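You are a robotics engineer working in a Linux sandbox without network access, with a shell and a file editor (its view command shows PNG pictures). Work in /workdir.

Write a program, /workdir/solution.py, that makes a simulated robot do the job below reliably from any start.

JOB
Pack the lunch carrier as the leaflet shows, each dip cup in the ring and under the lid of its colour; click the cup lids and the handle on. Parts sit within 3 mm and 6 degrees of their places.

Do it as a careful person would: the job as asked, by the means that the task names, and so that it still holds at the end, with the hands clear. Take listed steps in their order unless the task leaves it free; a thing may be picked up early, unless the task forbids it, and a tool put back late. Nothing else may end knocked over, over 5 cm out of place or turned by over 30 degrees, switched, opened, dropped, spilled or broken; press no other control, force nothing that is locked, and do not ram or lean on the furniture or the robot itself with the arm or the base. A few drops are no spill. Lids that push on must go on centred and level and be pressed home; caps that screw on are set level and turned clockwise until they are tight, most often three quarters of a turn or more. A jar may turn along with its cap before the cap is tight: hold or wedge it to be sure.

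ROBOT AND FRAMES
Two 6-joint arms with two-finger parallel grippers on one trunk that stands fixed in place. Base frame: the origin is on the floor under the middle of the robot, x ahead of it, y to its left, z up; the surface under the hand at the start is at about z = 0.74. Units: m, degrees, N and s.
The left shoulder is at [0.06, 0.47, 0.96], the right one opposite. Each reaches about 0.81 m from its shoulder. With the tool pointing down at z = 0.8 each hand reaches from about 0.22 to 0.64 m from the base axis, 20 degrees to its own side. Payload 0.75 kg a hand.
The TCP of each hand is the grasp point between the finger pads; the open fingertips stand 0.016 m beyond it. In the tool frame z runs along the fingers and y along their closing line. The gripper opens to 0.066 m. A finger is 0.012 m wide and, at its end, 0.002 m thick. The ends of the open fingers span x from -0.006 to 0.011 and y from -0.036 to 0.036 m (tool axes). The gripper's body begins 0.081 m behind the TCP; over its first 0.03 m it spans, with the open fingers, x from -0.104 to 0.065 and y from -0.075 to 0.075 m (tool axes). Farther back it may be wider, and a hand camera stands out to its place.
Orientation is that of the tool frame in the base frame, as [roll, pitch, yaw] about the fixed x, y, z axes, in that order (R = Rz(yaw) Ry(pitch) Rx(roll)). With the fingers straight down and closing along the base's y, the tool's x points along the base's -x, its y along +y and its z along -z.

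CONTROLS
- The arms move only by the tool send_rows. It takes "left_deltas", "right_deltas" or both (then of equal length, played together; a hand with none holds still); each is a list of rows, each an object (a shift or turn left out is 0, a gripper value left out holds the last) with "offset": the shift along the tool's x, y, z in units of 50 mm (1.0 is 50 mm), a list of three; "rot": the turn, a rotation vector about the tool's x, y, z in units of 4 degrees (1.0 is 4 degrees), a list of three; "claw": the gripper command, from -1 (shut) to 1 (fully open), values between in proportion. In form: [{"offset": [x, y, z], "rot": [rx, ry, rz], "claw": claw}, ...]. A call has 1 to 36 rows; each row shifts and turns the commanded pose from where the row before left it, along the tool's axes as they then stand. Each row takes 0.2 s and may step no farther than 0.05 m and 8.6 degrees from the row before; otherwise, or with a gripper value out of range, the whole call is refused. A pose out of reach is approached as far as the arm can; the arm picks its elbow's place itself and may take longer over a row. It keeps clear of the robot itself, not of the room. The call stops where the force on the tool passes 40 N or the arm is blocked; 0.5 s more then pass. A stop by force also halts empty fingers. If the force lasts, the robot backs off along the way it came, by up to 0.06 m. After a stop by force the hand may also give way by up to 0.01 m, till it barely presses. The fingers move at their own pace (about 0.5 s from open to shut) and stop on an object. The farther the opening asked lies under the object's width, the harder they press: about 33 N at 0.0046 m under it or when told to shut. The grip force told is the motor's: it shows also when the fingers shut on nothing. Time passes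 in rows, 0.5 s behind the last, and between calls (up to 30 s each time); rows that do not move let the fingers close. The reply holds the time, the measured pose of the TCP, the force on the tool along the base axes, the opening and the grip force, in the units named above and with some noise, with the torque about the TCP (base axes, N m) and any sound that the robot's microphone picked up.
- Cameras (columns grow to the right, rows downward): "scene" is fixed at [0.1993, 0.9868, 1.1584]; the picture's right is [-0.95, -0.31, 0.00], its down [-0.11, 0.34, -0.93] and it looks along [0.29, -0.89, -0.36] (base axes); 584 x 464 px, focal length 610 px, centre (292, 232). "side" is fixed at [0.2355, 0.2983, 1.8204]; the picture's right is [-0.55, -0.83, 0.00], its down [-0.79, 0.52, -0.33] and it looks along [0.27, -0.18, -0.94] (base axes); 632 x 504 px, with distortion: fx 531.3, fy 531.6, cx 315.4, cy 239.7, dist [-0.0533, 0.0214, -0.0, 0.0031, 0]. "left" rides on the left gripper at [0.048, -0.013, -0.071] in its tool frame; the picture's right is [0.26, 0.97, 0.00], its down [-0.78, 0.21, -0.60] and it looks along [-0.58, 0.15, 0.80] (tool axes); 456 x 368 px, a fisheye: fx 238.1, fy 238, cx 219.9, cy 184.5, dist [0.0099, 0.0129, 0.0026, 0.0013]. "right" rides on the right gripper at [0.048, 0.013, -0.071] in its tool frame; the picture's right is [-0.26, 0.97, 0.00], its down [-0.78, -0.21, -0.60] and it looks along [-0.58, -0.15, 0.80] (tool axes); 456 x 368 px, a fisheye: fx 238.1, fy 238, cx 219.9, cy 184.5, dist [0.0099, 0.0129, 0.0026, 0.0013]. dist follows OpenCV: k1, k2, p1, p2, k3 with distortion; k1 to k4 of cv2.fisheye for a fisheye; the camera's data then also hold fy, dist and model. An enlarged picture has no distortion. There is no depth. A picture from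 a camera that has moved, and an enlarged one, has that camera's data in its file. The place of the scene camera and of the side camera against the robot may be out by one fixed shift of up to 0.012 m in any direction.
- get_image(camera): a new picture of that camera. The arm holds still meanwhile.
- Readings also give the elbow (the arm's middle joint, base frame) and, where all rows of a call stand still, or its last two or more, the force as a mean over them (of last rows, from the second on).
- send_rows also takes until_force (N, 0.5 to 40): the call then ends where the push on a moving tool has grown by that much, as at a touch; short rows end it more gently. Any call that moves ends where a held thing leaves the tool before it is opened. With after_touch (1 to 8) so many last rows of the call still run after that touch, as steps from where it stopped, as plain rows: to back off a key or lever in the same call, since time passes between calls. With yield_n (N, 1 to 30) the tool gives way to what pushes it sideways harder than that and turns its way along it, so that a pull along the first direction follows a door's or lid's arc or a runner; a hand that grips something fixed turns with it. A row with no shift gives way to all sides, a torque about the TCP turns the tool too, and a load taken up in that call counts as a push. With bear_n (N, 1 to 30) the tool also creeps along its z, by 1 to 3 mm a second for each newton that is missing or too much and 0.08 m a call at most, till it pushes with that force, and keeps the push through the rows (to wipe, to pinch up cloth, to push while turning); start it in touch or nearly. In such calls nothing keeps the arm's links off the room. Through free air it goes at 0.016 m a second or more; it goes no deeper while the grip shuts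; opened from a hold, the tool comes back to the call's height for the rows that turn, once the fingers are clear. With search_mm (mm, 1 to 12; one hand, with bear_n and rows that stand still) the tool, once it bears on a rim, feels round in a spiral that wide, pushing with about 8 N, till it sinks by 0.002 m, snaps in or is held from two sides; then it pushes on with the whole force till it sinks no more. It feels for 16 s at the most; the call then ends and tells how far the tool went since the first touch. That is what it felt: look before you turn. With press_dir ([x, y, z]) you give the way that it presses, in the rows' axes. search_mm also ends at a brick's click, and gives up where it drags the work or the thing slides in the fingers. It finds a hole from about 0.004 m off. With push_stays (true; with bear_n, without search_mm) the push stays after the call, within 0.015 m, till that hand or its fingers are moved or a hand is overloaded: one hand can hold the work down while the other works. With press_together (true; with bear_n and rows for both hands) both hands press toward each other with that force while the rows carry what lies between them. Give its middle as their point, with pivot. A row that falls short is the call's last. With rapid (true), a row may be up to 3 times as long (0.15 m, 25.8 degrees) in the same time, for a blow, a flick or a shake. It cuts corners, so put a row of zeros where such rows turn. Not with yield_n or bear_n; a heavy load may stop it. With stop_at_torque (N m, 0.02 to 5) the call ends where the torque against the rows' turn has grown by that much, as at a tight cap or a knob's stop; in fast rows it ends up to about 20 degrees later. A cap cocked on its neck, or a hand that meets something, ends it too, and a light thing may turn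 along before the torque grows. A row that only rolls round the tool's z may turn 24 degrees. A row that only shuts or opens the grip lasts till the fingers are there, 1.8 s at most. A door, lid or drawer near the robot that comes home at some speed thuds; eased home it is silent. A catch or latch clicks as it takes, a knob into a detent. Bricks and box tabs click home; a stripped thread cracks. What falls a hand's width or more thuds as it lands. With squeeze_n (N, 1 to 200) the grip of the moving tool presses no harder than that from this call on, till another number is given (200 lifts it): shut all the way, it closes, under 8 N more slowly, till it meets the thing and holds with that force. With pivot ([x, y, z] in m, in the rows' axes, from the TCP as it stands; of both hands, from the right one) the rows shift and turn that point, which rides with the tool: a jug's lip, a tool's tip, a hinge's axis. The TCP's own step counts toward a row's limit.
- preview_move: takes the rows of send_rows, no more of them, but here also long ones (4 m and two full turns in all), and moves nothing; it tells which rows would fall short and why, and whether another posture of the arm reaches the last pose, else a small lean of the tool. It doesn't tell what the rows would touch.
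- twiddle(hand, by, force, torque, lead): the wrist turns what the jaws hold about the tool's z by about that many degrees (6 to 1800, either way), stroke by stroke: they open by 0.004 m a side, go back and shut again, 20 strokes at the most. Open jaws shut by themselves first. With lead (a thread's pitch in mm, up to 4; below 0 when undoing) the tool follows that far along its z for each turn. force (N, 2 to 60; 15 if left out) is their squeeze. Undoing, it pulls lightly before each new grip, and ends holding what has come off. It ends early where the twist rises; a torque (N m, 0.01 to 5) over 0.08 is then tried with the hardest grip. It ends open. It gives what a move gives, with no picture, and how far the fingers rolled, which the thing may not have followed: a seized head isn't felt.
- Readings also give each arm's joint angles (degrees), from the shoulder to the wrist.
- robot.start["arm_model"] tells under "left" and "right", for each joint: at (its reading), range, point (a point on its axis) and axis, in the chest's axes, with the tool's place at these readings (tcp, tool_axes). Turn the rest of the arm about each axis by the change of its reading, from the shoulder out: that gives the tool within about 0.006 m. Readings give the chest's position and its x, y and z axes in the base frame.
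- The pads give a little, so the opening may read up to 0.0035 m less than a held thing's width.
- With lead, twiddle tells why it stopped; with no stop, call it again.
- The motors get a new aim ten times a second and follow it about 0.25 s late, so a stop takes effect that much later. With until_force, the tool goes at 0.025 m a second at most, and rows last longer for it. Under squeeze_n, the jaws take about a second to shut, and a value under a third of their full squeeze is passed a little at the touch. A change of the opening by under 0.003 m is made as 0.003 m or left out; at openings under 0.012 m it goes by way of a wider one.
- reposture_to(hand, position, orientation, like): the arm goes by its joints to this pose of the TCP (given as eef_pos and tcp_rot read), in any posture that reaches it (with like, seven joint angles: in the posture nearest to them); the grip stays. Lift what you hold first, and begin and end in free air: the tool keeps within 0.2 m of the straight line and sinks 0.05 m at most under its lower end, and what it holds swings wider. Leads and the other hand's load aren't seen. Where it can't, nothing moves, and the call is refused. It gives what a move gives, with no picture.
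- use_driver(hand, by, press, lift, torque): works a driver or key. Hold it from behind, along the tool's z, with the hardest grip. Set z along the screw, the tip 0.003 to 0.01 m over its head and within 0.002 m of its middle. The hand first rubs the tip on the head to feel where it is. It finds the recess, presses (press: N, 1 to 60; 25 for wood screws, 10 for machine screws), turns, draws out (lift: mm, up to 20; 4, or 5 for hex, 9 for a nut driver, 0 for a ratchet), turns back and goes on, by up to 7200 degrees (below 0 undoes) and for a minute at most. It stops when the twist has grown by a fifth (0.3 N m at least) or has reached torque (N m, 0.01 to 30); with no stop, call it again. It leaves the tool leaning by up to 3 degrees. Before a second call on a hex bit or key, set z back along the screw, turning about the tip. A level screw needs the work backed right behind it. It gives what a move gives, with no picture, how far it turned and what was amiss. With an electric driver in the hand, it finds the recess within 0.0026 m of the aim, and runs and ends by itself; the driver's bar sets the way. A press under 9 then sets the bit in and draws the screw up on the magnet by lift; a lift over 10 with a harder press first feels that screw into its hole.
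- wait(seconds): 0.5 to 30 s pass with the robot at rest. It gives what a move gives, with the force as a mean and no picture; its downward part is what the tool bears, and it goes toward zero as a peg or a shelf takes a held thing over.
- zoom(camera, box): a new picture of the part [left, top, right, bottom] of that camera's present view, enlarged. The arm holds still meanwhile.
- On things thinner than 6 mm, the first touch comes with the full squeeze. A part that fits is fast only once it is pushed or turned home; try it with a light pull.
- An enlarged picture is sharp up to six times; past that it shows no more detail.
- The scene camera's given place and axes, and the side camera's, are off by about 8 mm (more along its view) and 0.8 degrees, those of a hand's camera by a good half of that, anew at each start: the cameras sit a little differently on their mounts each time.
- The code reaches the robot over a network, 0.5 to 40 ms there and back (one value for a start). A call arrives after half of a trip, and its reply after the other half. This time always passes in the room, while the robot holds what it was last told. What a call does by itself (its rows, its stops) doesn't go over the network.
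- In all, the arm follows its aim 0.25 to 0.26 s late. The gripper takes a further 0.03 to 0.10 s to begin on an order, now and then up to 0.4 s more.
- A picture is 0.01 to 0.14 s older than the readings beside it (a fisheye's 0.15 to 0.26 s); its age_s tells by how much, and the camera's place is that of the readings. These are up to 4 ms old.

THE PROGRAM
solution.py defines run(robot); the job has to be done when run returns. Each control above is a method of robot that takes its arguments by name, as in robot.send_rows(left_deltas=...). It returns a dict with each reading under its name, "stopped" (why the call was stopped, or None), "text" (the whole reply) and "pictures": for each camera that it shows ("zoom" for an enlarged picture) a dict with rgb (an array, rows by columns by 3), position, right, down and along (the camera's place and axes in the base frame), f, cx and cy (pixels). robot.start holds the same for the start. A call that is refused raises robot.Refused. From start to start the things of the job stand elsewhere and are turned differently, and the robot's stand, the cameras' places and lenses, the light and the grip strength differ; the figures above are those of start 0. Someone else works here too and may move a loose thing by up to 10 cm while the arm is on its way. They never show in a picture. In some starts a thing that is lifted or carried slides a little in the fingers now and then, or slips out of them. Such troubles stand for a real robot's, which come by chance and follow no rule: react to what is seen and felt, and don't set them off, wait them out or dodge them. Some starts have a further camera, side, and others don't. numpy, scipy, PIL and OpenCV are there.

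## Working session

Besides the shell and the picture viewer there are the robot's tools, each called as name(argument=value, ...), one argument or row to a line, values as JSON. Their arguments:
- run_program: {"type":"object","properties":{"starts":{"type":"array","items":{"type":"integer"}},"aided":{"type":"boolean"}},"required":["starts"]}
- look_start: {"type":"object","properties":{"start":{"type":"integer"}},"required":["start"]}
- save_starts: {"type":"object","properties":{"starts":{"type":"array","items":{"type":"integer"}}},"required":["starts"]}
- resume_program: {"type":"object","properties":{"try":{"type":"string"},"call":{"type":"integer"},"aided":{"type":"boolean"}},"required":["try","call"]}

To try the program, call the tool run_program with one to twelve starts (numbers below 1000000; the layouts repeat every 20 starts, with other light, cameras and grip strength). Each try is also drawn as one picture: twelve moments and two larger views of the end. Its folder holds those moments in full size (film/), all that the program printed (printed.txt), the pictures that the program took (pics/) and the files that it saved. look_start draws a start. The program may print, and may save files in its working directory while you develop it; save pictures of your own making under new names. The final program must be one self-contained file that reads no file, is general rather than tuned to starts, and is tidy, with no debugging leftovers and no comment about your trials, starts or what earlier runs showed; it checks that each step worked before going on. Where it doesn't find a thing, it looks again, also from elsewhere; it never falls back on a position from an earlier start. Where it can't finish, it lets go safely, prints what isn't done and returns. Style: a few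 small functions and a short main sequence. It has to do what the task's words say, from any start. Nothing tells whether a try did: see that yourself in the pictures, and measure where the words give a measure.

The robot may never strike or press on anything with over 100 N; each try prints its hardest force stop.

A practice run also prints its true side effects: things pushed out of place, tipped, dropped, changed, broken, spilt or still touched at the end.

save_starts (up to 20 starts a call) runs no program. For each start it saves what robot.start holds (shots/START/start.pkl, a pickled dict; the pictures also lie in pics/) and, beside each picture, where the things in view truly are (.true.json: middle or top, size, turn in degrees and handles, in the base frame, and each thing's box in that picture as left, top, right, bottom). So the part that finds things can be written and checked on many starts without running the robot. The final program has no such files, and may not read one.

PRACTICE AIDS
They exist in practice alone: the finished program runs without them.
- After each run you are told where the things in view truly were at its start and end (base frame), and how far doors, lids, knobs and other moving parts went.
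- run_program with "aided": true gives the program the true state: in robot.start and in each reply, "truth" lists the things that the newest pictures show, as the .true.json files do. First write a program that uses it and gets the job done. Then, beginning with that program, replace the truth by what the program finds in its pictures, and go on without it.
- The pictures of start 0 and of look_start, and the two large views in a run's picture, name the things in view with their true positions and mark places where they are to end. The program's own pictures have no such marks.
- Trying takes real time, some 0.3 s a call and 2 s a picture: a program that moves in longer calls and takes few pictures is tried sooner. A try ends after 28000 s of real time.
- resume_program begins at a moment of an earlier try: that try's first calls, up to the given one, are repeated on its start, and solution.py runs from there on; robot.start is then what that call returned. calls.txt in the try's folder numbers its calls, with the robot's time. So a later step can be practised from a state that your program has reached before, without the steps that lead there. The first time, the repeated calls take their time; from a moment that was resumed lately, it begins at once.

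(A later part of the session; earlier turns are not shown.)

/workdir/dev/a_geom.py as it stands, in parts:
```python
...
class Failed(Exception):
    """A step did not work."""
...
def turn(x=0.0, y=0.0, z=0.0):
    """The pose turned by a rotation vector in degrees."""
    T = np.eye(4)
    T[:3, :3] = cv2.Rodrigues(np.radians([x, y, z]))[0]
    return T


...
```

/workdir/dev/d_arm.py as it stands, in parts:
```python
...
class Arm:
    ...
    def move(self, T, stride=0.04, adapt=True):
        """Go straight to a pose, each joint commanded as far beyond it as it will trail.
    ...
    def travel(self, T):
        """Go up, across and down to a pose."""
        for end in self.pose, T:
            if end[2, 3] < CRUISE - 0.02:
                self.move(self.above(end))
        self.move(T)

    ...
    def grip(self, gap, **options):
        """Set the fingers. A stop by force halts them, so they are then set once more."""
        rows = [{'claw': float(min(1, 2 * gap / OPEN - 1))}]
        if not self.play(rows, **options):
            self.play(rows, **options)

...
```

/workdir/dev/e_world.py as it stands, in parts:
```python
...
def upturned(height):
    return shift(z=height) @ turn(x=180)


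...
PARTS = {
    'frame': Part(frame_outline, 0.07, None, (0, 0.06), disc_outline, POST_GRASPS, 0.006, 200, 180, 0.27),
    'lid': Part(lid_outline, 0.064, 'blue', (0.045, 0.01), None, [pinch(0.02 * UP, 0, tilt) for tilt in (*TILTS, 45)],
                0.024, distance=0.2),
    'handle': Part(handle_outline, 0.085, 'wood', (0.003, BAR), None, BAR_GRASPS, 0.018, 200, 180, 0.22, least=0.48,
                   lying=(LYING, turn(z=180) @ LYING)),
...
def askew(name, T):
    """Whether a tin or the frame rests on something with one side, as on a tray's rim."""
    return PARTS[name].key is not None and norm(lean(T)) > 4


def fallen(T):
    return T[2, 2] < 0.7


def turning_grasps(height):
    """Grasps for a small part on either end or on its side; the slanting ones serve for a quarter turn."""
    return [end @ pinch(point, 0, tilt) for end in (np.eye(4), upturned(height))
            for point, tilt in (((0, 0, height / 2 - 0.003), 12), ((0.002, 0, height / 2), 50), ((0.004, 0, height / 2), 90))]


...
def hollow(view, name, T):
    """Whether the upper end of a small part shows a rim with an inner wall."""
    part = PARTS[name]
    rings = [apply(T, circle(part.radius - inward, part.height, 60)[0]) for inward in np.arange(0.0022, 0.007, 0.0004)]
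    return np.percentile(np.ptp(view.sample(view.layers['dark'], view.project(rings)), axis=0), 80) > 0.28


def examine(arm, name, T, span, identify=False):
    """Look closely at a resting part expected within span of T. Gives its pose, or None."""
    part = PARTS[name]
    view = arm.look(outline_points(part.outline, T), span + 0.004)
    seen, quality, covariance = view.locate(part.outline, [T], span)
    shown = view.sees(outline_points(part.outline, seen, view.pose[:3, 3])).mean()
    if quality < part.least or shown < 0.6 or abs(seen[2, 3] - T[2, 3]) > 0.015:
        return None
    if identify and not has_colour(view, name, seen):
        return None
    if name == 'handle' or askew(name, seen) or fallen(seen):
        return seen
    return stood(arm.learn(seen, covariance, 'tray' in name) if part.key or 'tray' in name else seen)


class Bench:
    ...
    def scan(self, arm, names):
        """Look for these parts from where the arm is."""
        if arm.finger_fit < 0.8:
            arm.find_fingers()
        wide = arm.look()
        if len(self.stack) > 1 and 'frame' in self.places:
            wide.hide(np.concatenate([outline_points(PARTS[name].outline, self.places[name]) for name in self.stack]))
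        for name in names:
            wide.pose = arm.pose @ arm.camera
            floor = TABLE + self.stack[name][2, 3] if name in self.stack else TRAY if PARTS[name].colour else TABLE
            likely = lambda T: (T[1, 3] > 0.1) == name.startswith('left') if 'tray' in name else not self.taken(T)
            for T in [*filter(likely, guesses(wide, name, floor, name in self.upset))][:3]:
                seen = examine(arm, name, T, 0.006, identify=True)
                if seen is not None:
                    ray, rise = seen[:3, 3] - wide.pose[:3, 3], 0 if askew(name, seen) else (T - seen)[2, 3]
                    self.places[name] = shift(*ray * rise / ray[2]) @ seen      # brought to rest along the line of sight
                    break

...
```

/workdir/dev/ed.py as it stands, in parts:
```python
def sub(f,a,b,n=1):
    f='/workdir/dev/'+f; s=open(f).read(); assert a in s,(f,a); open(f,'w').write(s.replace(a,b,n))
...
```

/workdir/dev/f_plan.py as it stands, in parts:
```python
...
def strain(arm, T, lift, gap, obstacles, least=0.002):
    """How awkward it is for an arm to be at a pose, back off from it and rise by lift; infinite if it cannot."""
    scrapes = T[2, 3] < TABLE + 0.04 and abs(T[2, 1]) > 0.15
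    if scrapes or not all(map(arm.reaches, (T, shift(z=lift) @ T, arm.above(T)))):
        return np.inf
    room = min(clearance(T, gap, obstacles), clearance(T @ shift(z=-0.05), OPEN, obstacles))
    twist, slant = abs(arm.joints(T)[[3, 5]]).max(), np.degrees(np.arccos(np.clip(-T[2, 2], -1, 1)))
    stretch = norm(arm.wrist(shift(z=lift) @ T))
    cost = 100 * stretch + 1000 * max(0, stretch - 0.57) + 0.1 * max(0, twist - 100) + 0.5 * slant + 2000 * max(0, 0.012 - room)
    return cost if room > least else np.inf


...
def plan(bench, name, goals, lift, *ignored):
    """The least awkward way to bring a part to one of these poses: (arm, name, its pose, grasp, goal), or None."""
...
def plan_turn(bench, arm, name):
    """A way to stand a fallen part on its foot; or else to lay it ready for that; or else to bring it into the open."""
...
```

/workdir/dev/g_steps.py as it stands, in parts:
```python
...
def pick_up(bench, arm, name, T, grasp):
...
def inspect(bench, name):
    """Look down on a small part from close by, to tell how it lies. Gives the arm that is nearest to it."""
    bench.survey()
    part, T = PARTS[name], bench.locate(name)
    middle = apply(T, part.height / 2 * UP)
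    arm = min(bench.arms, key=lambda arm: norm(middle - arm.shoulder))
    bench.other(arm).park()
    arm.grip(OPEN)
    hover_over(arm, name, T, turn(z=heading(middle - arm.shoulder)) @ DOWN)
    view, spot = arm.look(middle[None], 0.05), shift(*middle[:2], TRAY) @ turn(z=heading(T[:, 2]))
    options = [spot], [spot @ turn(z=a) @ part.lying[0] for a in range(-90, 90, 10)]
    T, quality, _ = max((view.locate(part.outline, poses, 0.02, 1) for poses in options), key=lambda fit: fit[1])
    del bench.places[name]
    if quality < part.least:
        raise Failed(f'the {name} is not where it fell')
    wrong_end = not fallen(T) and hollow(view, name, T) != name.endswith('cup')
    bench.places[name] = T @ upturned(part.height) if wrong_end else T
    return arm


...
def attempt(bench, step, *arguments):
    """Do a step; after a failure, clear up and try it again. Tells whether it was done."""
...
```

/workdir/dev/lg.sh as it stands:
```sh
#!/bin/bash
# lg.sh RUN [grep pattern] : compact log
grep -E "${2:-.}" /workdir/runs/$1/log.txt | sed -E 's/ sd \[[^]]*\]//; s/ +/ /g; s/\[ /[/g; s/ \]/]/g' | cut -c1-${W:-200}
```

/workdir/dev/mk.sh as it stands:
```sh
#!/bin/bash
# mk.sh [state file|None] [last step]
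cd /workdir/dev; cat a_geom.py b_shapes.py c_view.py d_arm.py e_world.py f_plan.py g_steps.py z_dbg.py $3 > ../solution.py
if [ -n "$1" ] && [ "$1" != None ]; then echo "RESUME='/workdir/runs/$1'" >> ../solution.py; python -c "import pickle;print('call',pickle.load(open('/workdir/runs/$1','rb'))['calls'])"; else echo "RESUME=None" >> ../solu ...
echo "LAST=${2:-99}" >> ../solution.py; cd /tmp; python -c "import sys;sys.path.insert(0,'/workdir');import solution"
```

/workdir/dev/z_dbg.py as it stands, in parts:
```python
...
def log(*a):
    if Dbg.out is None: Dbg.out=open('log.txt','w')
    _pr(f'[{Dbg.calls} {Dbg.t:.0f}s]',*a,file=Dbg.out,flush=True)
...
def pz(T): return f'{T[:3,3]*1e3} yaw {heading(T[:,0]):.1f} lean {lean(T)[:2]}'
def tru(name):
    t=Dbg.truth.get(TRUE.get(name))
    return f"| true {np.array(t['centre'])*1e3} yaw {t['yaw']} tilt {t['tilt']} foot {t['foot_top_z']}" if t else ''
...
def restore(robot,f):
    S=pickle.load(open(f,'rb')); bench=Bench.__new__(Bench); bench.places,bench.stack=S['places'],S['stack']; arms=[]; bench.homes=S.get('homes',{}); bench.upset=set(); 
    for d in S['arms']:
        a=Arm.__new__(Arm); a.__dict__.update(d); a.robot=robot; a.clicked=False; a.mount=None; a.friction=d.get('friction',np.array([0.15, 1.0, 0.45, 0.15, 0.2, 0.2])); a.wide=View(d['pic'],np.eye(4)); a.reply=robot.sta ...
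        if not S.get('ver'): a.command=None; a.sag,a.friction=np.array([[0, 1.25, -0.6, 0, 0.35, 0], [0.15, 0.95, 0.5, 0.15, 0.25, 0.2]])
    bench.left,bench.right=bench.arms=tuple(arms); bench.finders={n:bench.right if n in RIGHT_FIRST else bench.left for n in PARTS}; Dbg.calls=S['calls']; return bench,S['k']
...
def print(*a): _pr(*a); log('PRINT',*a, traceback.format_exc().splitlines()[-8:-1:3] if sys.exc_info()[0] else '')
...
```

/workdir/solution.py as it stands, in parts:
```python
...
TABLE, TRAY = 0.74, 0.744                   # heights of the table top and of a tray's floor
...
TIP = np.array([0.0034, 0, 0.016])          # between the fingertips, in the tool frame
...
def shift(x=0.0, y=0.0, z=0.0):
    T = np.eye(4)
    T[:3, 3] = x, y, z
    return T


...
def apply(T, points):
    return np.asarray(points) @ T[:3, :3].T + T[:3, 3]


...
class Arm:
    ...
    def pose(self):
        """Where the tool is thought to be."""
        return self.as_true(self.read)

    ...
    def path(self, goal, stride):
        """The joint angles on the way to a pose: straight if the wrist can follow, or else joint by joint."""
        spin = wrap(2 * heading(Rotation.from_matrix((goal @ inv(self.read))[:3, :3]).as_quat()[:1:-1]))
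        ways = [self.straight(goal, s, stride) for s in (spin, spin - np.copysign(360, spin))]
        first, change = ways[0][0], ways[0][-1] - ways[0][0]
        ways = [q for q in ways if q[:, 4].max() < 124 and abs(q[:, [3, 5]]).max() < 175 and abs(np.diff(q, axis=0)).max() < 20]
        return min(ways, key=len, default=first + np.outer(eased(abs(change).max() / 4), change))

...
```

```bash
cd /workdir/dev; cat x_drop.py; cat ed.py
```

```text
def extra(bench):
    for name in NAMES:
        first=[1]
        def step(bench,name):
            if first:
                first.pop(); part=PARTS[name]
                spots=free_spots(bench,name,0.06,lambda s:abs(reach(bench.left,s)-0.38))[:600:15]
                goals=[spot@turn(z=a)@part.lying[0] for spot in spots for a in range(0,360,30)]
                way=plan(bench,name,goals,0.035)
                pick_up(bench,*way[:-1]); arm,goal=way[0],way[-1]
                over=turn_about(apply(goal,part.height/2*UP),np.cross(UP,goal[:3,2])*OVER[name[-3:]])@goal
                arm.travel(shift(z=0.08)@goal@inv(arm.held))
                arm.move(shift(z=0.07 if OVER[name[-3:]] else .02)@over@inv(arm.held))
                arm.grip(OPEN); arm.robot.wait(seconds=1.0); raise Failed('dropped')
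            log('AFTER',name,pz(bench.places[name]),tru(name))
        attempt(bench,step,name)
NAMES=['red cap','green cup','yellow cap','red cup']
OVER={'cap':25,'cup':0}
def sub(f,a,b,n=1):
    f='/workdir/dev/'+f; s=open(f).read(); assert a in s,(f,a); open(f,'w').write(s.replace(a,b,n))
def between(f,a,b,new):
    f='/workdir/dev/'+f; s=open(f).read(); i=s.index(a); j=s.index(b,i+1) if b else len(s); open(f,'w').write(s[:i]+new+s[j:])
```

```bash
cd /workdir/dev; mkdir -p bak048; cp [a-g]_*.py z_dbg.py bak048/; cat > /tmp/e1.py <<'E'
import sys; sys.path.insert(0,'/workdir/dev')
from ed import *
sub('f_plan.py',"    scrapes = T[2, 3] < TABLE + 0.04 and abs(T[2, 1]) > 0.15\n","    scrapes = abs(T[2, 1]) * gap / 2 > max(0.003, apply(T, TIP)[2] - TRAY - 0.002)      # with the lower finger\n")
sub('e_world.py',"def turning_grasps(height):",'''def lowered(T, eye, z):
    """A pose seen by an eye, brought to a known height along the line of sight."""
    ray = T[:3, 3] - eye
    return shift(*ray * (z - T[2, 3]) / ray[2]) @ T


def least(name, T):
    """The share of a part's outline that has to lie on edges; less for a small one on its side, whose ends are in shade."""
    return 0.45 if PARTS[name].height and fallen(T) else PARTS[name].least


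def turning_grasps(height):''')
sub('e_world.py',"""                    ray, rise = seen[:3, 3] - wide.pose[:3, 3], 0 if askew(name, seen) else (T - seen)[2, 3]
                    self.places[name] = shift(*ray * rise / ray[2]) @ seen      # brought to rest along the line of sight
""","""                    self.places[name] = seen if askew(name, seen) else lowered(seen, wide.pose[:3, 3], T[2, 3])
""")
E
python /tmp/e1.py; ./mk.sh; cat > /tmp/p3.py <<'E'
import sys,pickle; sys.path.insert(0,'/workdir')
import os; os.chdir('/tmp')
from solution import *
class R: start={}; Refused=Exception
bench,k=restore(R,'/workdir/runs/048_start72/state7.pkl')
name='yellow cup'; T=bench.places[name]; print(pz(T), pz(bench.places['frame']), pz(bench.places['left tray']))
bench.places[name]=lowered(T,np.array([.37,.2,.92]),TRAY+.0169)
for i in range(3):
    t=time.time(); arm=bench.left
    try: w=plan_turn(bench,arm,name)
    except Failed as e: print(e); break
    G=w[2]@w[3]
    print(name,w[0].side,pz(w[2]),'->',pz(w[4]),w[4][2,2].round(1),G[:3,2]*10,G[2,1],f'{time.time()-t:.0f}s'); bench.places[name]=w[4]
    if not fallen(w[4]): break
E
OMP_NUM_THREADS=1 python /tmp/p3.py; cat /tmp/log.txt
```

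```text
[369.  201.6 753.3] yaw 1.4 lean [  1.4 -57.3] [399.9  72.8 741.6] yaw -176.6 lean [-0.  0.] [527.6 331.6 740. ] yaw 0.1 lean [ 0. -0.]
yellow cup left [369.  201.6 760.9] yaw -85.8 lean [  1.4 -57.3] -> [400.  398.9 744. ] yaw 30.0 lean [0. 0.] 1.0 [-6.3 -2.1 -7.5] -0.2588035380252123 3s
[490 0s] PRINT [369.  201.6 753.3] yaw 1.4 lean [  1.4 -57.3] [399.9  72.8 741.6] yaw -176.6 lean [-0.  0.] [527.6 331.6 740. ] yaw 0.1 lean [ 0. -0.] 
[490 0s] plan yellow cup 2.8s left start [369.  201.6 760.9] yaw -85.8 lean [  1.4 -57.3] axis [0.77, 0.0, -0.64] goal [400.  398.9 744. ] yaw 30.0 lean [0. 0.] clear 5 14
[490 0s] PRINT yellow cup left [369.  201.6 760.9] yaw -85.8 lean [  1.4 -57.3] -> [400.  398.9 744. ] yaw 30.0 lean [0. 0.] 1.0 [-6.3 -2.1 -7.5] -0.2588035380252123 3s 
```

```bash
cd /workdir/dev; cat > /tmp/e1.py <<'E'
import sys; sys.path.insert(0,'/workdir/dev')
from ed import *
sub('e_world.py',"    if quality < part.least or shown","    if quality < least(name, seen) or shown")
sub('g_steps.py',"""    if quality < part.least:
        raise Failed(f'the {name} is not where it fell')
    wrong_end = not fallen(T) and hollow(view, name, T) != name.endswith('cup')
    bench.places[name] = T @ upturned(part.height) if wrong_end else T
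""","""    if quality < least(name, T):
        raise Failed(f'the {name} is not where it fell')
    if fallen(T):
        T = lowered(T, view.pose[:3, 3], TRAY + part.lying[0][2, 3])
    elif hollow(view, name, T) != name.endswith('cup'):
        T = T @ upturned(part.height)
    bench.places[name] = T
""")
E
python /tmp/e1.py; cat > x_lay.py <<'E'
def extra(bench):
    for name,(x,y,a) in NAMES:
        first=[1]
        def step(bench,name):
            if first:
                first.pop(); part=PARTS[name]
                goals=[shift(x,y,TRAY)@turn(z=a+b)@part.lying[0]@turn(z=r) for b in (0,180) for r in range(0,360,15)]
                way=plan(bench,name,goals,0.035)
                if not way: log('NO WAY'); return
                pick_up(bench,*way[:-1]); arm,goal=way[0],way[-1]
                arm.travel(shift(z=0.06)@goal@inv(arm.held))
                arm.move(shift(z=0.006)@goal@inv(arm.held),0.012)
                arm.grip(arm.gap+0.012); arm.robot.wait(seconds=1.0); raise Failed('dropped')
            log('AFTER',name,pz(bench.places[name]),tru(name))
        attempt(bench,step,name)
NAMES=[('yellow cup',(.382,.198,0)),('green cup',(.45,.2,20))]
E
./mk.sh 048_start72/state6.pkl 6 x_lay.py
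```

```text
call 341
```

resume_program(
  try="048_start72",
  call=341,
  aided=true,
)

```text
start 72: the program ran to its end; ended at 572 s after 28 calls; force stops 0; side effects: none; picture: runs/049_start72/film.png
truly, at the start (base frame, m): carrier frame middle [0.576, 0.058, 0.824], turned -19.0 degrees; blue rice tin middle [0.45, 0.38, 0.769], turned -90.0 degrees; red adobo tin middle [0.61, 0.38, 0.769], turned -90.0 degrees; yellow dip tin middle [0.45, -0.195, 0.769], turned -90.0 degrees; red dip cup middle [0.649, 0.258, 0.757], turned 17.0 degrees; yellow dip cup middle [0.408, 0.212, 0.757], turned 56.0 degrees; green dip cup middle [0.565, 0.235, 0.757], turned -90.0 degrees; carrier lid middle [0.592, -0.217, 0.759], turned 0.0 degrees; red cup lid middle [0.509, 0.201, 0.749], turned -86.0 degrees; yellow cup lid middle [0.595, -0.338, 0.749], turned -90.0 degrees; green cup lid middle [0.655, -0.315, 0.749], turned -90.0 degrees; carrier handle middle [0.475, -0.34, 0.775], turned 0.0 degrees; carrier lid tray middle [0.53, -0.24, 0.748], turned -90.0 degrees; rice and adobo tray middle [0.53, 0.33, 0.746], turned -90.0 degrees
truly, at the end (base frame, m): carrier frame middle [0.395, 0.066, 0.824], turned 3.0 degrees; blue rice tin middle [0.395, 0.066, 0.772], turned -176.0 degrees; red adobo tin middle [0.395, 0.066, 0.817], turned -177.0 degrees; yellow dip tin middle [0.394, 0.065, 0.862], turned 3.0 degrees; red dip cup middle [0.365, 0.046, 0.858], turned -102.0 degrees; yellow dip cup middle [0.453, 0.209, 0.758], turned 71.0 degrees; green dip cup middle [0.565, 0.235, 0.757], turned -90.0 degrees; carrier lid middle [0.592, -0.217, 0.759], turned 0.0 degrees; red cup lid middle [0.509, 0.201, 0.749], turned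 -86.0 degrees; yellow cup lid middle [0.498, 0.274, 0.749], turned 165.0 degrees; green cup lid middle [0.399, 0.271, 0.749], turned -15.0 degrees; carrier handle middle [0.475, -0.34, 0.775], turned 0.0 degrees; rice and adobo tray middle [0.53, 0.33, 0.746], turned -90.0 degrees; lunch carrier leaflet middle [0.815, 0.053, 0.873], turned -88.0 degrees; carrier lid tray middle [0.53, -0.24, 0.748], turned -90.0 degrees
Trouble: the left arm stopped: stopped in row 6 (left hand): the held thing left the tool; the commanded pose is now the measured one.
```

```bash
cd /workdir/dev; W=220 ./lg.sh 049_start72 | grep -v " grip " | head -50
```

```text
[341 0s] plan yellow cup 0.3s left start [407. 216.8 744.] yaw -105.0 lean [-0. -0.] axis [0.77, 0.0, -0.64] goal [368.5 198. 760.9] yaw -90.0 lean [0. -57.3] clear 12 3
[343 536s] move l hover_over to [385.2 66.3 1020.] miss [0.1 -0.3 -1.3] 0.3deg q [-27. 95. 91.] F [-16. 13.3 -7.1] gap 65.9
[344 539s] move l hover_over to [421.4 270.5 1020.] miss [0.5 -0.7 5.1] 0.8deg q [-53. 85. 110.] F [12.7 -2.2 -0.7] gap 65.9
[345 541s] move l hover_over to [421.4 270.5 816.2] miss [0.6 -1.3 2.3] 0.5deg q [-62. 65. 138.] F [-10.6 0.8 5.6] gap 65.9
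[346 541s] fit#1 examine<pick_up yellow cup q 0.85 [421. 212.7 755.5] yaw -105.0 lean [1.7 -0.2] moved [14. -4. 11.5] | true [408. 212. 757.] yaw 56.0 tilt 0 foot [0.744, 0.771]
[347 542s] move l pick_up to [433.1 258.3 814.] miss [1.2 -0.2 -0.1] 0.3deg q [-62. 65. 136.] F [-11.2 2.1 5.5] gap 65.9
[349 543s] fit#2 pick_up<step yellow cup q 0.85 [421. 214.6 756.8] yaw -105.0 lean [0.4 -0.1] moved [-0.1 1.1 1.3] | true [408. 212. 757.] yaw 56.0 tilt 0 foot [0.744, 0.771]
[350 545s] move l pick_up to [428.1 241.1 799.1] miss [-0.8 0.5 0.4] 0.3deg q [-65. 63. 138.] F [3.5 -0.5 4.5] gap 51.1
[351 546s] move l pick_up to [423.1 222.5 783.2] miss [-0.3 -0.5 -1.2] 0.4deg q [-68. 60. 139.] F [-10.2 3. 5.1] gap 51.1
[353 550s] move l pick_up to [423.9 221.6 821.4] miss [-0.5 0. -1.3] 0.4deg q [-66. 62. 134.] F [10.9 -2.8 -8.2] gap 33.1
[354 552s] SOUND heard 'thud'
[354 552s] HEARD heard: thud
stopped in row 6 (left hand): the held thing left the tool; the commanded pose is now th
[354 552s] STOPPED stopped in row 6 (left hand): the held thing left the tool; the commanded pose is now the measured one
[354 552s] move l step to [423.4 221.6 1020.] miss [-2.6 1.4 -51.1] 0.8deg q [-57. 75. 113.] F [-4.4 1.2 0.1] gap 15.6
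[354 552s] PRINT Trouble: the left arm stopped: stopped in row 6 (left hand): the held thing left the tool; the commanded pose is now the measured one. [' self.send(poses + [poses[-1]])', ' try: _s(self,*a,**k)', ' raise
[355 553s] ANCHOR
[358 555s] ANCHOR
[359 557s] move l let_go to [431.3 259.7 1001.2] miss [-1.1 1.5 -0.2] 0.6deg q [-54. 83. 111.] F [-1.6 -0.4 -7.] gap 10.1
[360 564s] move l park to [300. 380. 1050.] miss [0.3 -0.2 0.7] 0.4deg q [-3. 90. -18.] F [-4.9 1.2 -5.2] gap 10.1
[361 564s] ANCHOR
[363 567s] move l find to [340. 260. 1050.] miss [0.4 1.4 -1.2] 0.2deg q [-3. 90. -35.] F [-8.6 8.6 -6.4] gap 65.9
[365 567s] fit#3 examine<scan yellow cup q 0.85 [453.9 212.8 743.6] yaw -0.0 lean [-0. -0.3] moved [-0.1 0.8 -0.4] | true [453. 209. 758.] yaw 71.0 tilt 0 foot [0.744, 0.771]
[367 570s] move l hover_over to [458.7 209.7 1020.] miss [-0.3 0.7 -1.1] 0.5deg q [-3. 95. 1.] F [-15.7 9.4 -6.4] gap 65.9
[368 572s] move l hover_over to [458.7 209.7 839.4] miss [1.9 -0.5 0.2] 0.4deg q [-3. 65. 0.] F [2.7 -1.4 3.5] gap 65.9
[369 572s] fit#4 <genexpr><inspect q 0.85 [454.8 215.9 744.8] yaw -0.9 lean [-0.1 0.7] moved [0.9 3. 0.8] 
[369 572s] fit#5 <genexpr><inspect q 0.49 [446.3 213.2 749.2] yaw -164.1 lean [16.6 -54.8] moved [-7.8 -13.1 -11.7] 
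[369 572s] HOLLOW yellow cup True [54.3 74.8 78.4] | true [453. 209. 758.] yaw 71.0 tilt 0 foot [0.744, 0.771]
[369 572s] AFTER yellow cup [454.8 215.9 744.8] yaw -0.9 lean [-0.1 0.7] | true [453. 209. 758.] yaw 71.0 tilt 0 foot [0.744, 0.771]
[369 572s] plan green cup 0.2s None
[369 572s] NO WAY
[369 572s] END
```

```bash
cd /workdir/dev; python - <<'E'
from ed import *
sub('x_lay.py',"first.pop(); part=PARTS[name]","part=PARTS[name]")
sub('x_lay.py',"arm.grip(arm.gap+0.012);","first.pop(); arm.grip(arm.gap+0.012);")
sub('x_lay.py',"NAMES=[('yellow cup',(.382,.198,0)),('green cup',(.45,.2,20))]","NAMES=[('yellow cup',(.382,.198,0)),('green cup',(.43,.205,90)),('yellow cup',(.42,.2,-20))]")
E
./mk.sh 048_start72/state6.pkl 6 x_lay.py
```

```text
call 341
```

resume_program(
  try="048_start72",
  call=341,
  aided=true,
)

```text
start 72: the program ran to its end; ended at 671 s after 65 calls; force stops 0; side effects: none; picture: runs/050_start72/film.png
truly, at the start (base frame, m): carrier frame middle [0.576, 0.058, 0.824], turned -19.0 degrees; blue rice tin middle [0.45, 0.38, 0.769], turned -90.0 degrees; red adobo tin middle [0.61, 0.38, 0.769], turned -90.0 degrees; yellow dip tin middle [0.45, -0.195, 0.769], turned -90.0 degrees; red dip cup middle [0.649, 0.258, 0.757], turned 17.0 degrees; yellow dip cup middle [0.408, 0.212, 0.757], turned 56.0 degrees; green dip cup middle [0.565, 0.235, 0.757], turned -90.0 degrees; carrier lid middle [0.592, -0.217, 0.759], turned 0.0 degrees; red cup lid middle [0.509, 0.201, 0.749], turned -86.0 degrees; yellow cup lid middle [0.595, -0.338, 0.749], turned -90.0 degrees; green cup lid middle [0.655, -0.315, 0.749], turned -90.0 degrees; carrier handle middle [0.475, -0.34, 0.775], turned 0.0 degrees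; carrier lid tray middle [0.53, -0.24, 0.748], turned -90.0 degrees; rice and adobo tray middle [0.53, 0.33, 0.746], turned -90.0 degrees
truly, at the end (base frame, m): carrier frame middle [0.395, 0.066, 0.824], turned 3.0 degrees; blue rice tin middle [0.395, 0.066, 0.772], turned -176.0 degrees; red adobo tin middle [0.395, 0.066, 0.817], turned -177.0 degrees; yellow dip tin middle [0.394, 0.065, 0.862], turned 3.0 degrees; red dip cup middle [0.365, 0.046, 0.858], turned -102.0 degrees; yellow dip cup middle [0.396, 0.205, 0.758], turned 66.0 degrees; green dip cup middle [0.563, 0.235, 0.757], turned -90.0 degrees; carrier lid middle [0.592, -0.217, 0.759], turned 0.0 degrees; red cup lid middle [0.507, 0.201, 0.749], turned -86.0 degrees; yellow cup lid middle [0.496, 0.274, 0.749], turned 165.0 degrees; green cup lid middle [0.397, 0.272, 0.749], turned -15.0 degrees; carrier handle middle [0.475, -0.34, 0.775], turned 0.0 degrees; rice and adobo tray middle [0.528, 0.33, 0.746], turned -90.0 degrees; carrier lid tray middle [0.53, -0.24, 0.748], turned -90.0 degrees
Trouble: dropped.
Trouble: dropped.
```

```bash
cd /workdir/dev; W=220 ./lg.sh 050_start72 | grep -v " grip \|hover\|park\|ANCHOR" | head -70
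```

```text
[341 0s] plan yellow cup 0.3s left start [407. 216.8 744.] yaw -105.0 lean [-0. -0.] axis [0.77, 0.0, -0.64] goal [368.5 198. 760.9] yaw -90.0 lean [0. -57.3] clear 12 3
[346 541s] fit#1 examine<pick_up yellow cup q 0.85 [420.9 212.7 755.5] yaw -105.0 lean [1.6 -0.2] moved [13.9 -4.1 11.5] | true [408. 212. 757.] yaw 56.0 tilt 0 foot [0.744, 0.771]
[347 542s] move l pick_up to [433. 258.2 814.] miss [0.4 0.3 -0.3] 0.2deg q [-62. 65. 136.] F [-10.6 3.7 4.2] gap 65.9
[349 543s] fit#2 pick_up<step yellow cup q 0.84 [421. 214.6 756.7] yaw -105.0 lean [0.4 -0.] moved [0. 1.2 1.2] | true [408. 212. 757.] yaw 56.0 tilt 0 foot [0.744, 0.771]
[350 545s] move l pick_up to [428.1 241.2 798.9] miss [0.2 0. 0.4] 0.2deg q [-65. 63. 138.] F [3.7 0.6 4.3] gap 51.1
[351 546s] move l pick_up to [423.1 222.6 783.] miss [0.2 -0.4 -0.4] 0.1deg q [-68. 60. 139.] F [-8.8 2.1 6.] gap 51.1
[353 550s] move l pick_up to [423.9 221.7 821.5] miss [-0.3 -0.1 -1.] 0.2deg q [-65. 63. 134.] F [9.8 -3.3 -8.4] gap 33.1
[354 552s] move l step to [423.6 221.6 1020.] miss [-1. 1.3 -2.1] 0.4deg q [-55. 81. 106.] F [-0.9 -1.1 -7.4] gap 33.1
[355 560s] move l step to [393.4 200.9 1020.] miss [-0.3 -0.1 -0.3] 0.3deg q [-35. 119. -28.] F [2.8 -2. 4.3] gap 33.1
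[356 562s] move l step to [393.4 200.9 827.8] miss [2.1 1.6 -2.] 0.4deg q [-31. 94. -13.] F [3. -1.1 3.7] gap 33.1
[357 564s] move l step to [393.4 200.9 773.8] miss [2.4 0. 4.7] 0.2deg q [-31. 89. -10.] F [-8.5 6.4 8.2] gap 33.1
[359 566s] PRINT Trouble: dropped. ['Traceback (most recent call last):', ' ~~~~^^^^^^^^^^^^^^^^^^^', ' ^^^^^^^^^^^^^^^^^^^^^^^']
[362 574s] move l recover to [396.7 199.2 1020.] miss [-0.7 -0.1 -4.1] 0.9deg q [-35. 119. -28.] F [0.1 0.6 -7.7] gap 33.1
[363 582s] move l convey to [409.9 223.7 1015.9] miss [-1.1 -1.6 -0.1] 0.3deg q [-56. 79. 107.] F [-10.3 1.5 -1.2] gap 33.1
[364 585s] move l convey to [409.9 223.7 813.9] miss [0.5 -0.3 -0.9] 0.3deg q [-67. 61. 136.] F [-10.2 2.7 5.5] gap 32.8
[365 585s] fit#3 track<set_down yellow cup q 0.80 [409.3 219.6 786.6] yaw -105.0 lean [1.5 -0.7] moved [1.9 3.1 -1.6] | true [396. 218. 788.] yaw 60.0 tilt 0 foot [0.774, 0.802]
[366 586s] move l set_down to [407.6 220.9 788.3] miss [-0.9 0.3 -2.3] 0.5deg q [-69. 59. 140.] F [-3.1 1.7 4.1] gap 32.8
[367 587s] move l set_down to [407.6 220.9 768.3] miss [4.7 -3.2 9.9] 1.4deg q [-71. 59. 143.] F [-12.1 1.7 16.2] gap 33.1
[369 590s] move l let_go to [421.3 256.4 804.6] miss [0.5 -0.6 1.2] 0.4deg q [-65. 63. 139.] F [-3.6 -0.2 -6.8] gap 42.1
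[370 590s] fit#4 examine<set_down yellow cup q 0.85 [410.6 212.8 755.9] yaw -105.0 lean [2.2 -0.1] moved [3.6 -4. 11.9] | true [397. 212. 758.] yaw 62.0 tilt 0 foot [0.744, 0.771]
[373 600s] AFTER yellow cup [410.6 213.7 755.9] yaw -105.0 lean [0. -0.] | true [397. 212. 758.] yaw 62.0 tilt 0 foot [0.744, 0.771]
[373 600s] plan green cup 0.2s None
[373 600s] NO WAY
[373 600s] plan yellow cup 0.2s left start [410.6 213.7 755.9] yaw -75.0 lean [0. -0.] axis [0.77, 0.0, -0.64] goal [432.7 195.4 760.9] yaw 160.0 lean [19.6 53.8] clear 14 5
[377 609s] fit#5 examine<pick_up yellow cup q 0.85 [412.4 215.8 752.9] yaw -75.0 lean [1. 0.5] moved [1.8 2.1 -3.] | true [397. 212. 758.] yaw 62.0 tilt 0 foot [0.744, 0.771]
[378 610s] move l pick_up to [400.2 261. 811.4] miss [2.9 -1.1 1.8] 0.3deg q [-99. 44. 148.] F [-8.6 2.1 6.] gap 65.9
[380 612s] fit#6 pick_up<step yellow cup q 0.84 [412.7 217.8 753.8] yaw -75.0 lean [0.4 0.] moved [0.5 1.5 1.] | true [397. 212. 758.] yaw 62.0 tilt 0 foot [0.744, 0.771]
[381 613s] move l pick_up to [405.7 244.3 796.1] miss [1.2 -0.4 -0.] 0.1deg q [-103. 44. 151.] F [-7.6 3.3 5.2] gap 51.1
[382 615s] move l pick_up to [410.6 225.7 780.2] miss [0.7 0.4 -0.5] 0.2deg q [-108. 43. 153.] F [-8.2 3.9 6.4] gap 51.1
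[384 618s] move l pick_up to [411.5 225.9 818.8] miss [-1. 1.4 -2.6] 0.7deg q [-99. 42. 142.] F [7.7 -4.1 -9.4] gap 33.1
[385 621s] move l step to [410.5 227.3 1020.] miss [-0.8 1.1 0.4] 0.4deg q [-60. 54. 89.] F [-0.8 -1.8 -7.9] gap 33.1
[387 630s] move l step to [408.9 203.1 1020.] miss [-0.9 0.9 -2.7] 1.2deg q [21. 43. 142.] F [8.5 -10.2 1.7] gap 33.1
[388 632s] move l step to [408.9 203.1 828.9] miss [-0.8 1.1 -1.4] 0.1deg q [86. 18. 70.] F [2. -1.3 3.6] gap 33.1
[389 634s] move l step to [408.9 203.1 774.9] miss [0.9 -2.4 4.6] 0.7deg q [115. 20. 39.] F [-5.7 7.2 10.8] gap 33.1
[391 636s] PRINT Trouble: dropped. ['Traceback (most recent call last):', ' ~~~~^^^^^^^^^^^^^^^^^^^', ' ^^^^^^^^^^^^^^^^^^^^^^^']
[394 644s] move l recover to [410.1 200.1 1020.] miss [-0.6 0.5 -1.5] 0.8deg q [22. 41. 140.] F [0.3 -1.3 -8.8] gap 33.1
[396 654s] move l convey to [409.4 221.7 1018.5] miss [-1.7 0.3 -2.5] 1.1deg q [-59. 52. 88.] F [12.1 -3.5 0.1] gap 33.1
[397 656s] move l convey to [409.4 221.7 825.9] miss [-2.2 1.1 -4.3] 0.8deg q [-98. 41. 140.] F [4.2 -1.1 4.2] gap 33.1
[398 656s] fit#7 track<set_down yellow cup q 0.83 [407.9 218.4 794.4] yaw -74.0 lean [1.6 -0.8] moved [-0.2 3.5 -2.1] | true [393. 212. 799.] yaw 66.0 tilt 1 foot [0.785, 0.813]
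[399 658s] move l set_down to [412.2 217. 800.9] miss [-0.5 -0.1 -0.7] 0.2deg q [-104. 41. 146.] F [-6.6 3.2 4.7] gap 33.1
[400 659s] move l set_down to [412.2 217. 780.9] miss [0.3 -0.7 0.3] 0.5deg q [-107. 42. 150.] F [-8.3 1.4 6.7] gap 33.1
[402 662s] move l let_go to [403.3 253. 813.6] miss [-2.6 -0.9 0.4] 0.9deg q [-97. 44. 145.] F [8.7 -3.1 -8.9] gap 42.1
[403 662s] fit#8 examine<set_down yellow cup q 0.83 [412.4 209.1 753.1] yaw -75.0 lean [1.9 0.7] moved [1.7 -4.6 -2.8] | true [396. 205. 758.] yaw 66.0 tilt 0 foot [0.744, 0.771]
[406 671s] AFTER yellow cup [412. 209.9 753.1] yaw -75.0 lean [0. 0.] | true [396. 205. 758.] yaw 66.0 tilt 0 foot [0.744, 0.771]
[406 671s] END
```

```bash
cd /workdir/dev; python - <<'E'
from ed import *
sub('x_lay.py',"arm.grip(arm.gap+0.012);","arm.grip(arm.gap+0.012); arm.load=None;")
sub('x_lay.py',"('green cup',(.43,.205,90)),","")
E
./mk.sh 048_start72/state6.pkl 6 x_lay.py
```

```text
call 341
```

resume_program(
  try="048_start72",
  call=341,
  aided=true,
)

```text
start 72: the program ran to its end; ended at 753 s after 119 calls; force stops 0; side effects: none; picture: runs/051_start72/film.png
truly, at the start (base frame, m): carrier frame middle [0.576, 0.058, 0.824], turned -19.0 degrees; blue rice tin middle [0.45, 0.38, 0.769], turned -90.0 degrees; red adobo tin middle [0.61, 0.38, 0.769], turned -90.0 degrees; yellow dip tin middle [0.45, -0.195, 0.769], turned -90.0 degrees; red dip cup middle [0.649, 0.258, 0.757], turned 17.0 degrees; yellow dip cup middle [0.408, 0.212, 0.757], turned 56.0 degrees; green dip cup middle [0.565, 0.235, 0.757], turned -90.0 degrees; carrier lid middle [0.592, -0.217, 0.759], turned 0.0 degrees; red cup lid middle [0.509, 0.201, 0.749], turned -86.0 degrees; yellow cup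 lid middle [0.595, -0.338, 0.749], turned -90.0 degrees; green cup lid middle [0.655, -0.315, 0.749], turned -90.0 degrees; carrier handle middle [0.475, -0.34, 0.775], turned 0.0 degrees; carrier lid tray middle [0.53, -0.24, 0.748], turned -90.0 degrees; rice and adobo tray middle [0.53, 0.33, 0.746], turned -90.0 degrees
truly, at the end (base frame, m): carrier frame middle [0.395, 0.066, 0.824], turned 3.0 degrees; blue rice tin middle [0.395, 0.066, 0.772], turned -176.0 degrees; red adobo tin middle [0.396, 0.066, 0.817], turned -177.0 degrees; yellow dip tin middle [0.395, 0.064, 0.862], turned 3.0 degrees; red dip cup middle [0.366, 0.045, 0.858], turned -102.0 degrees; yellow dip cup middle [0.43, 0.444, 0.758], turned 136.0 degrees; green dip cup middle [0.564, 0.236, 0.757], turned -90.0 degrees; carrier lid middle [0.592, -0.217, 0.759], turned 0.0 degrees; red cup lid middle [0.508, 0.202, 0.749], turned -86.0 degrees; yellow cup lid middle [0.497, 0.275, 0.749], turned 165.0 degrees; green cup lid middle [0.398, 0.273, 0.749], turned -15.0 degrees; carrier handle middle [0.475, -0.34, 0.775], turned 0.0 degrees; rice and adobo tray middle [0.529, 0.331, 0.746], turned -90.0 degrees; carrier lid tray middle [0.53, -0.24, 0.748], turned -90.0 degrees
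Trouble: dropped.
Trouble: dropped.
```

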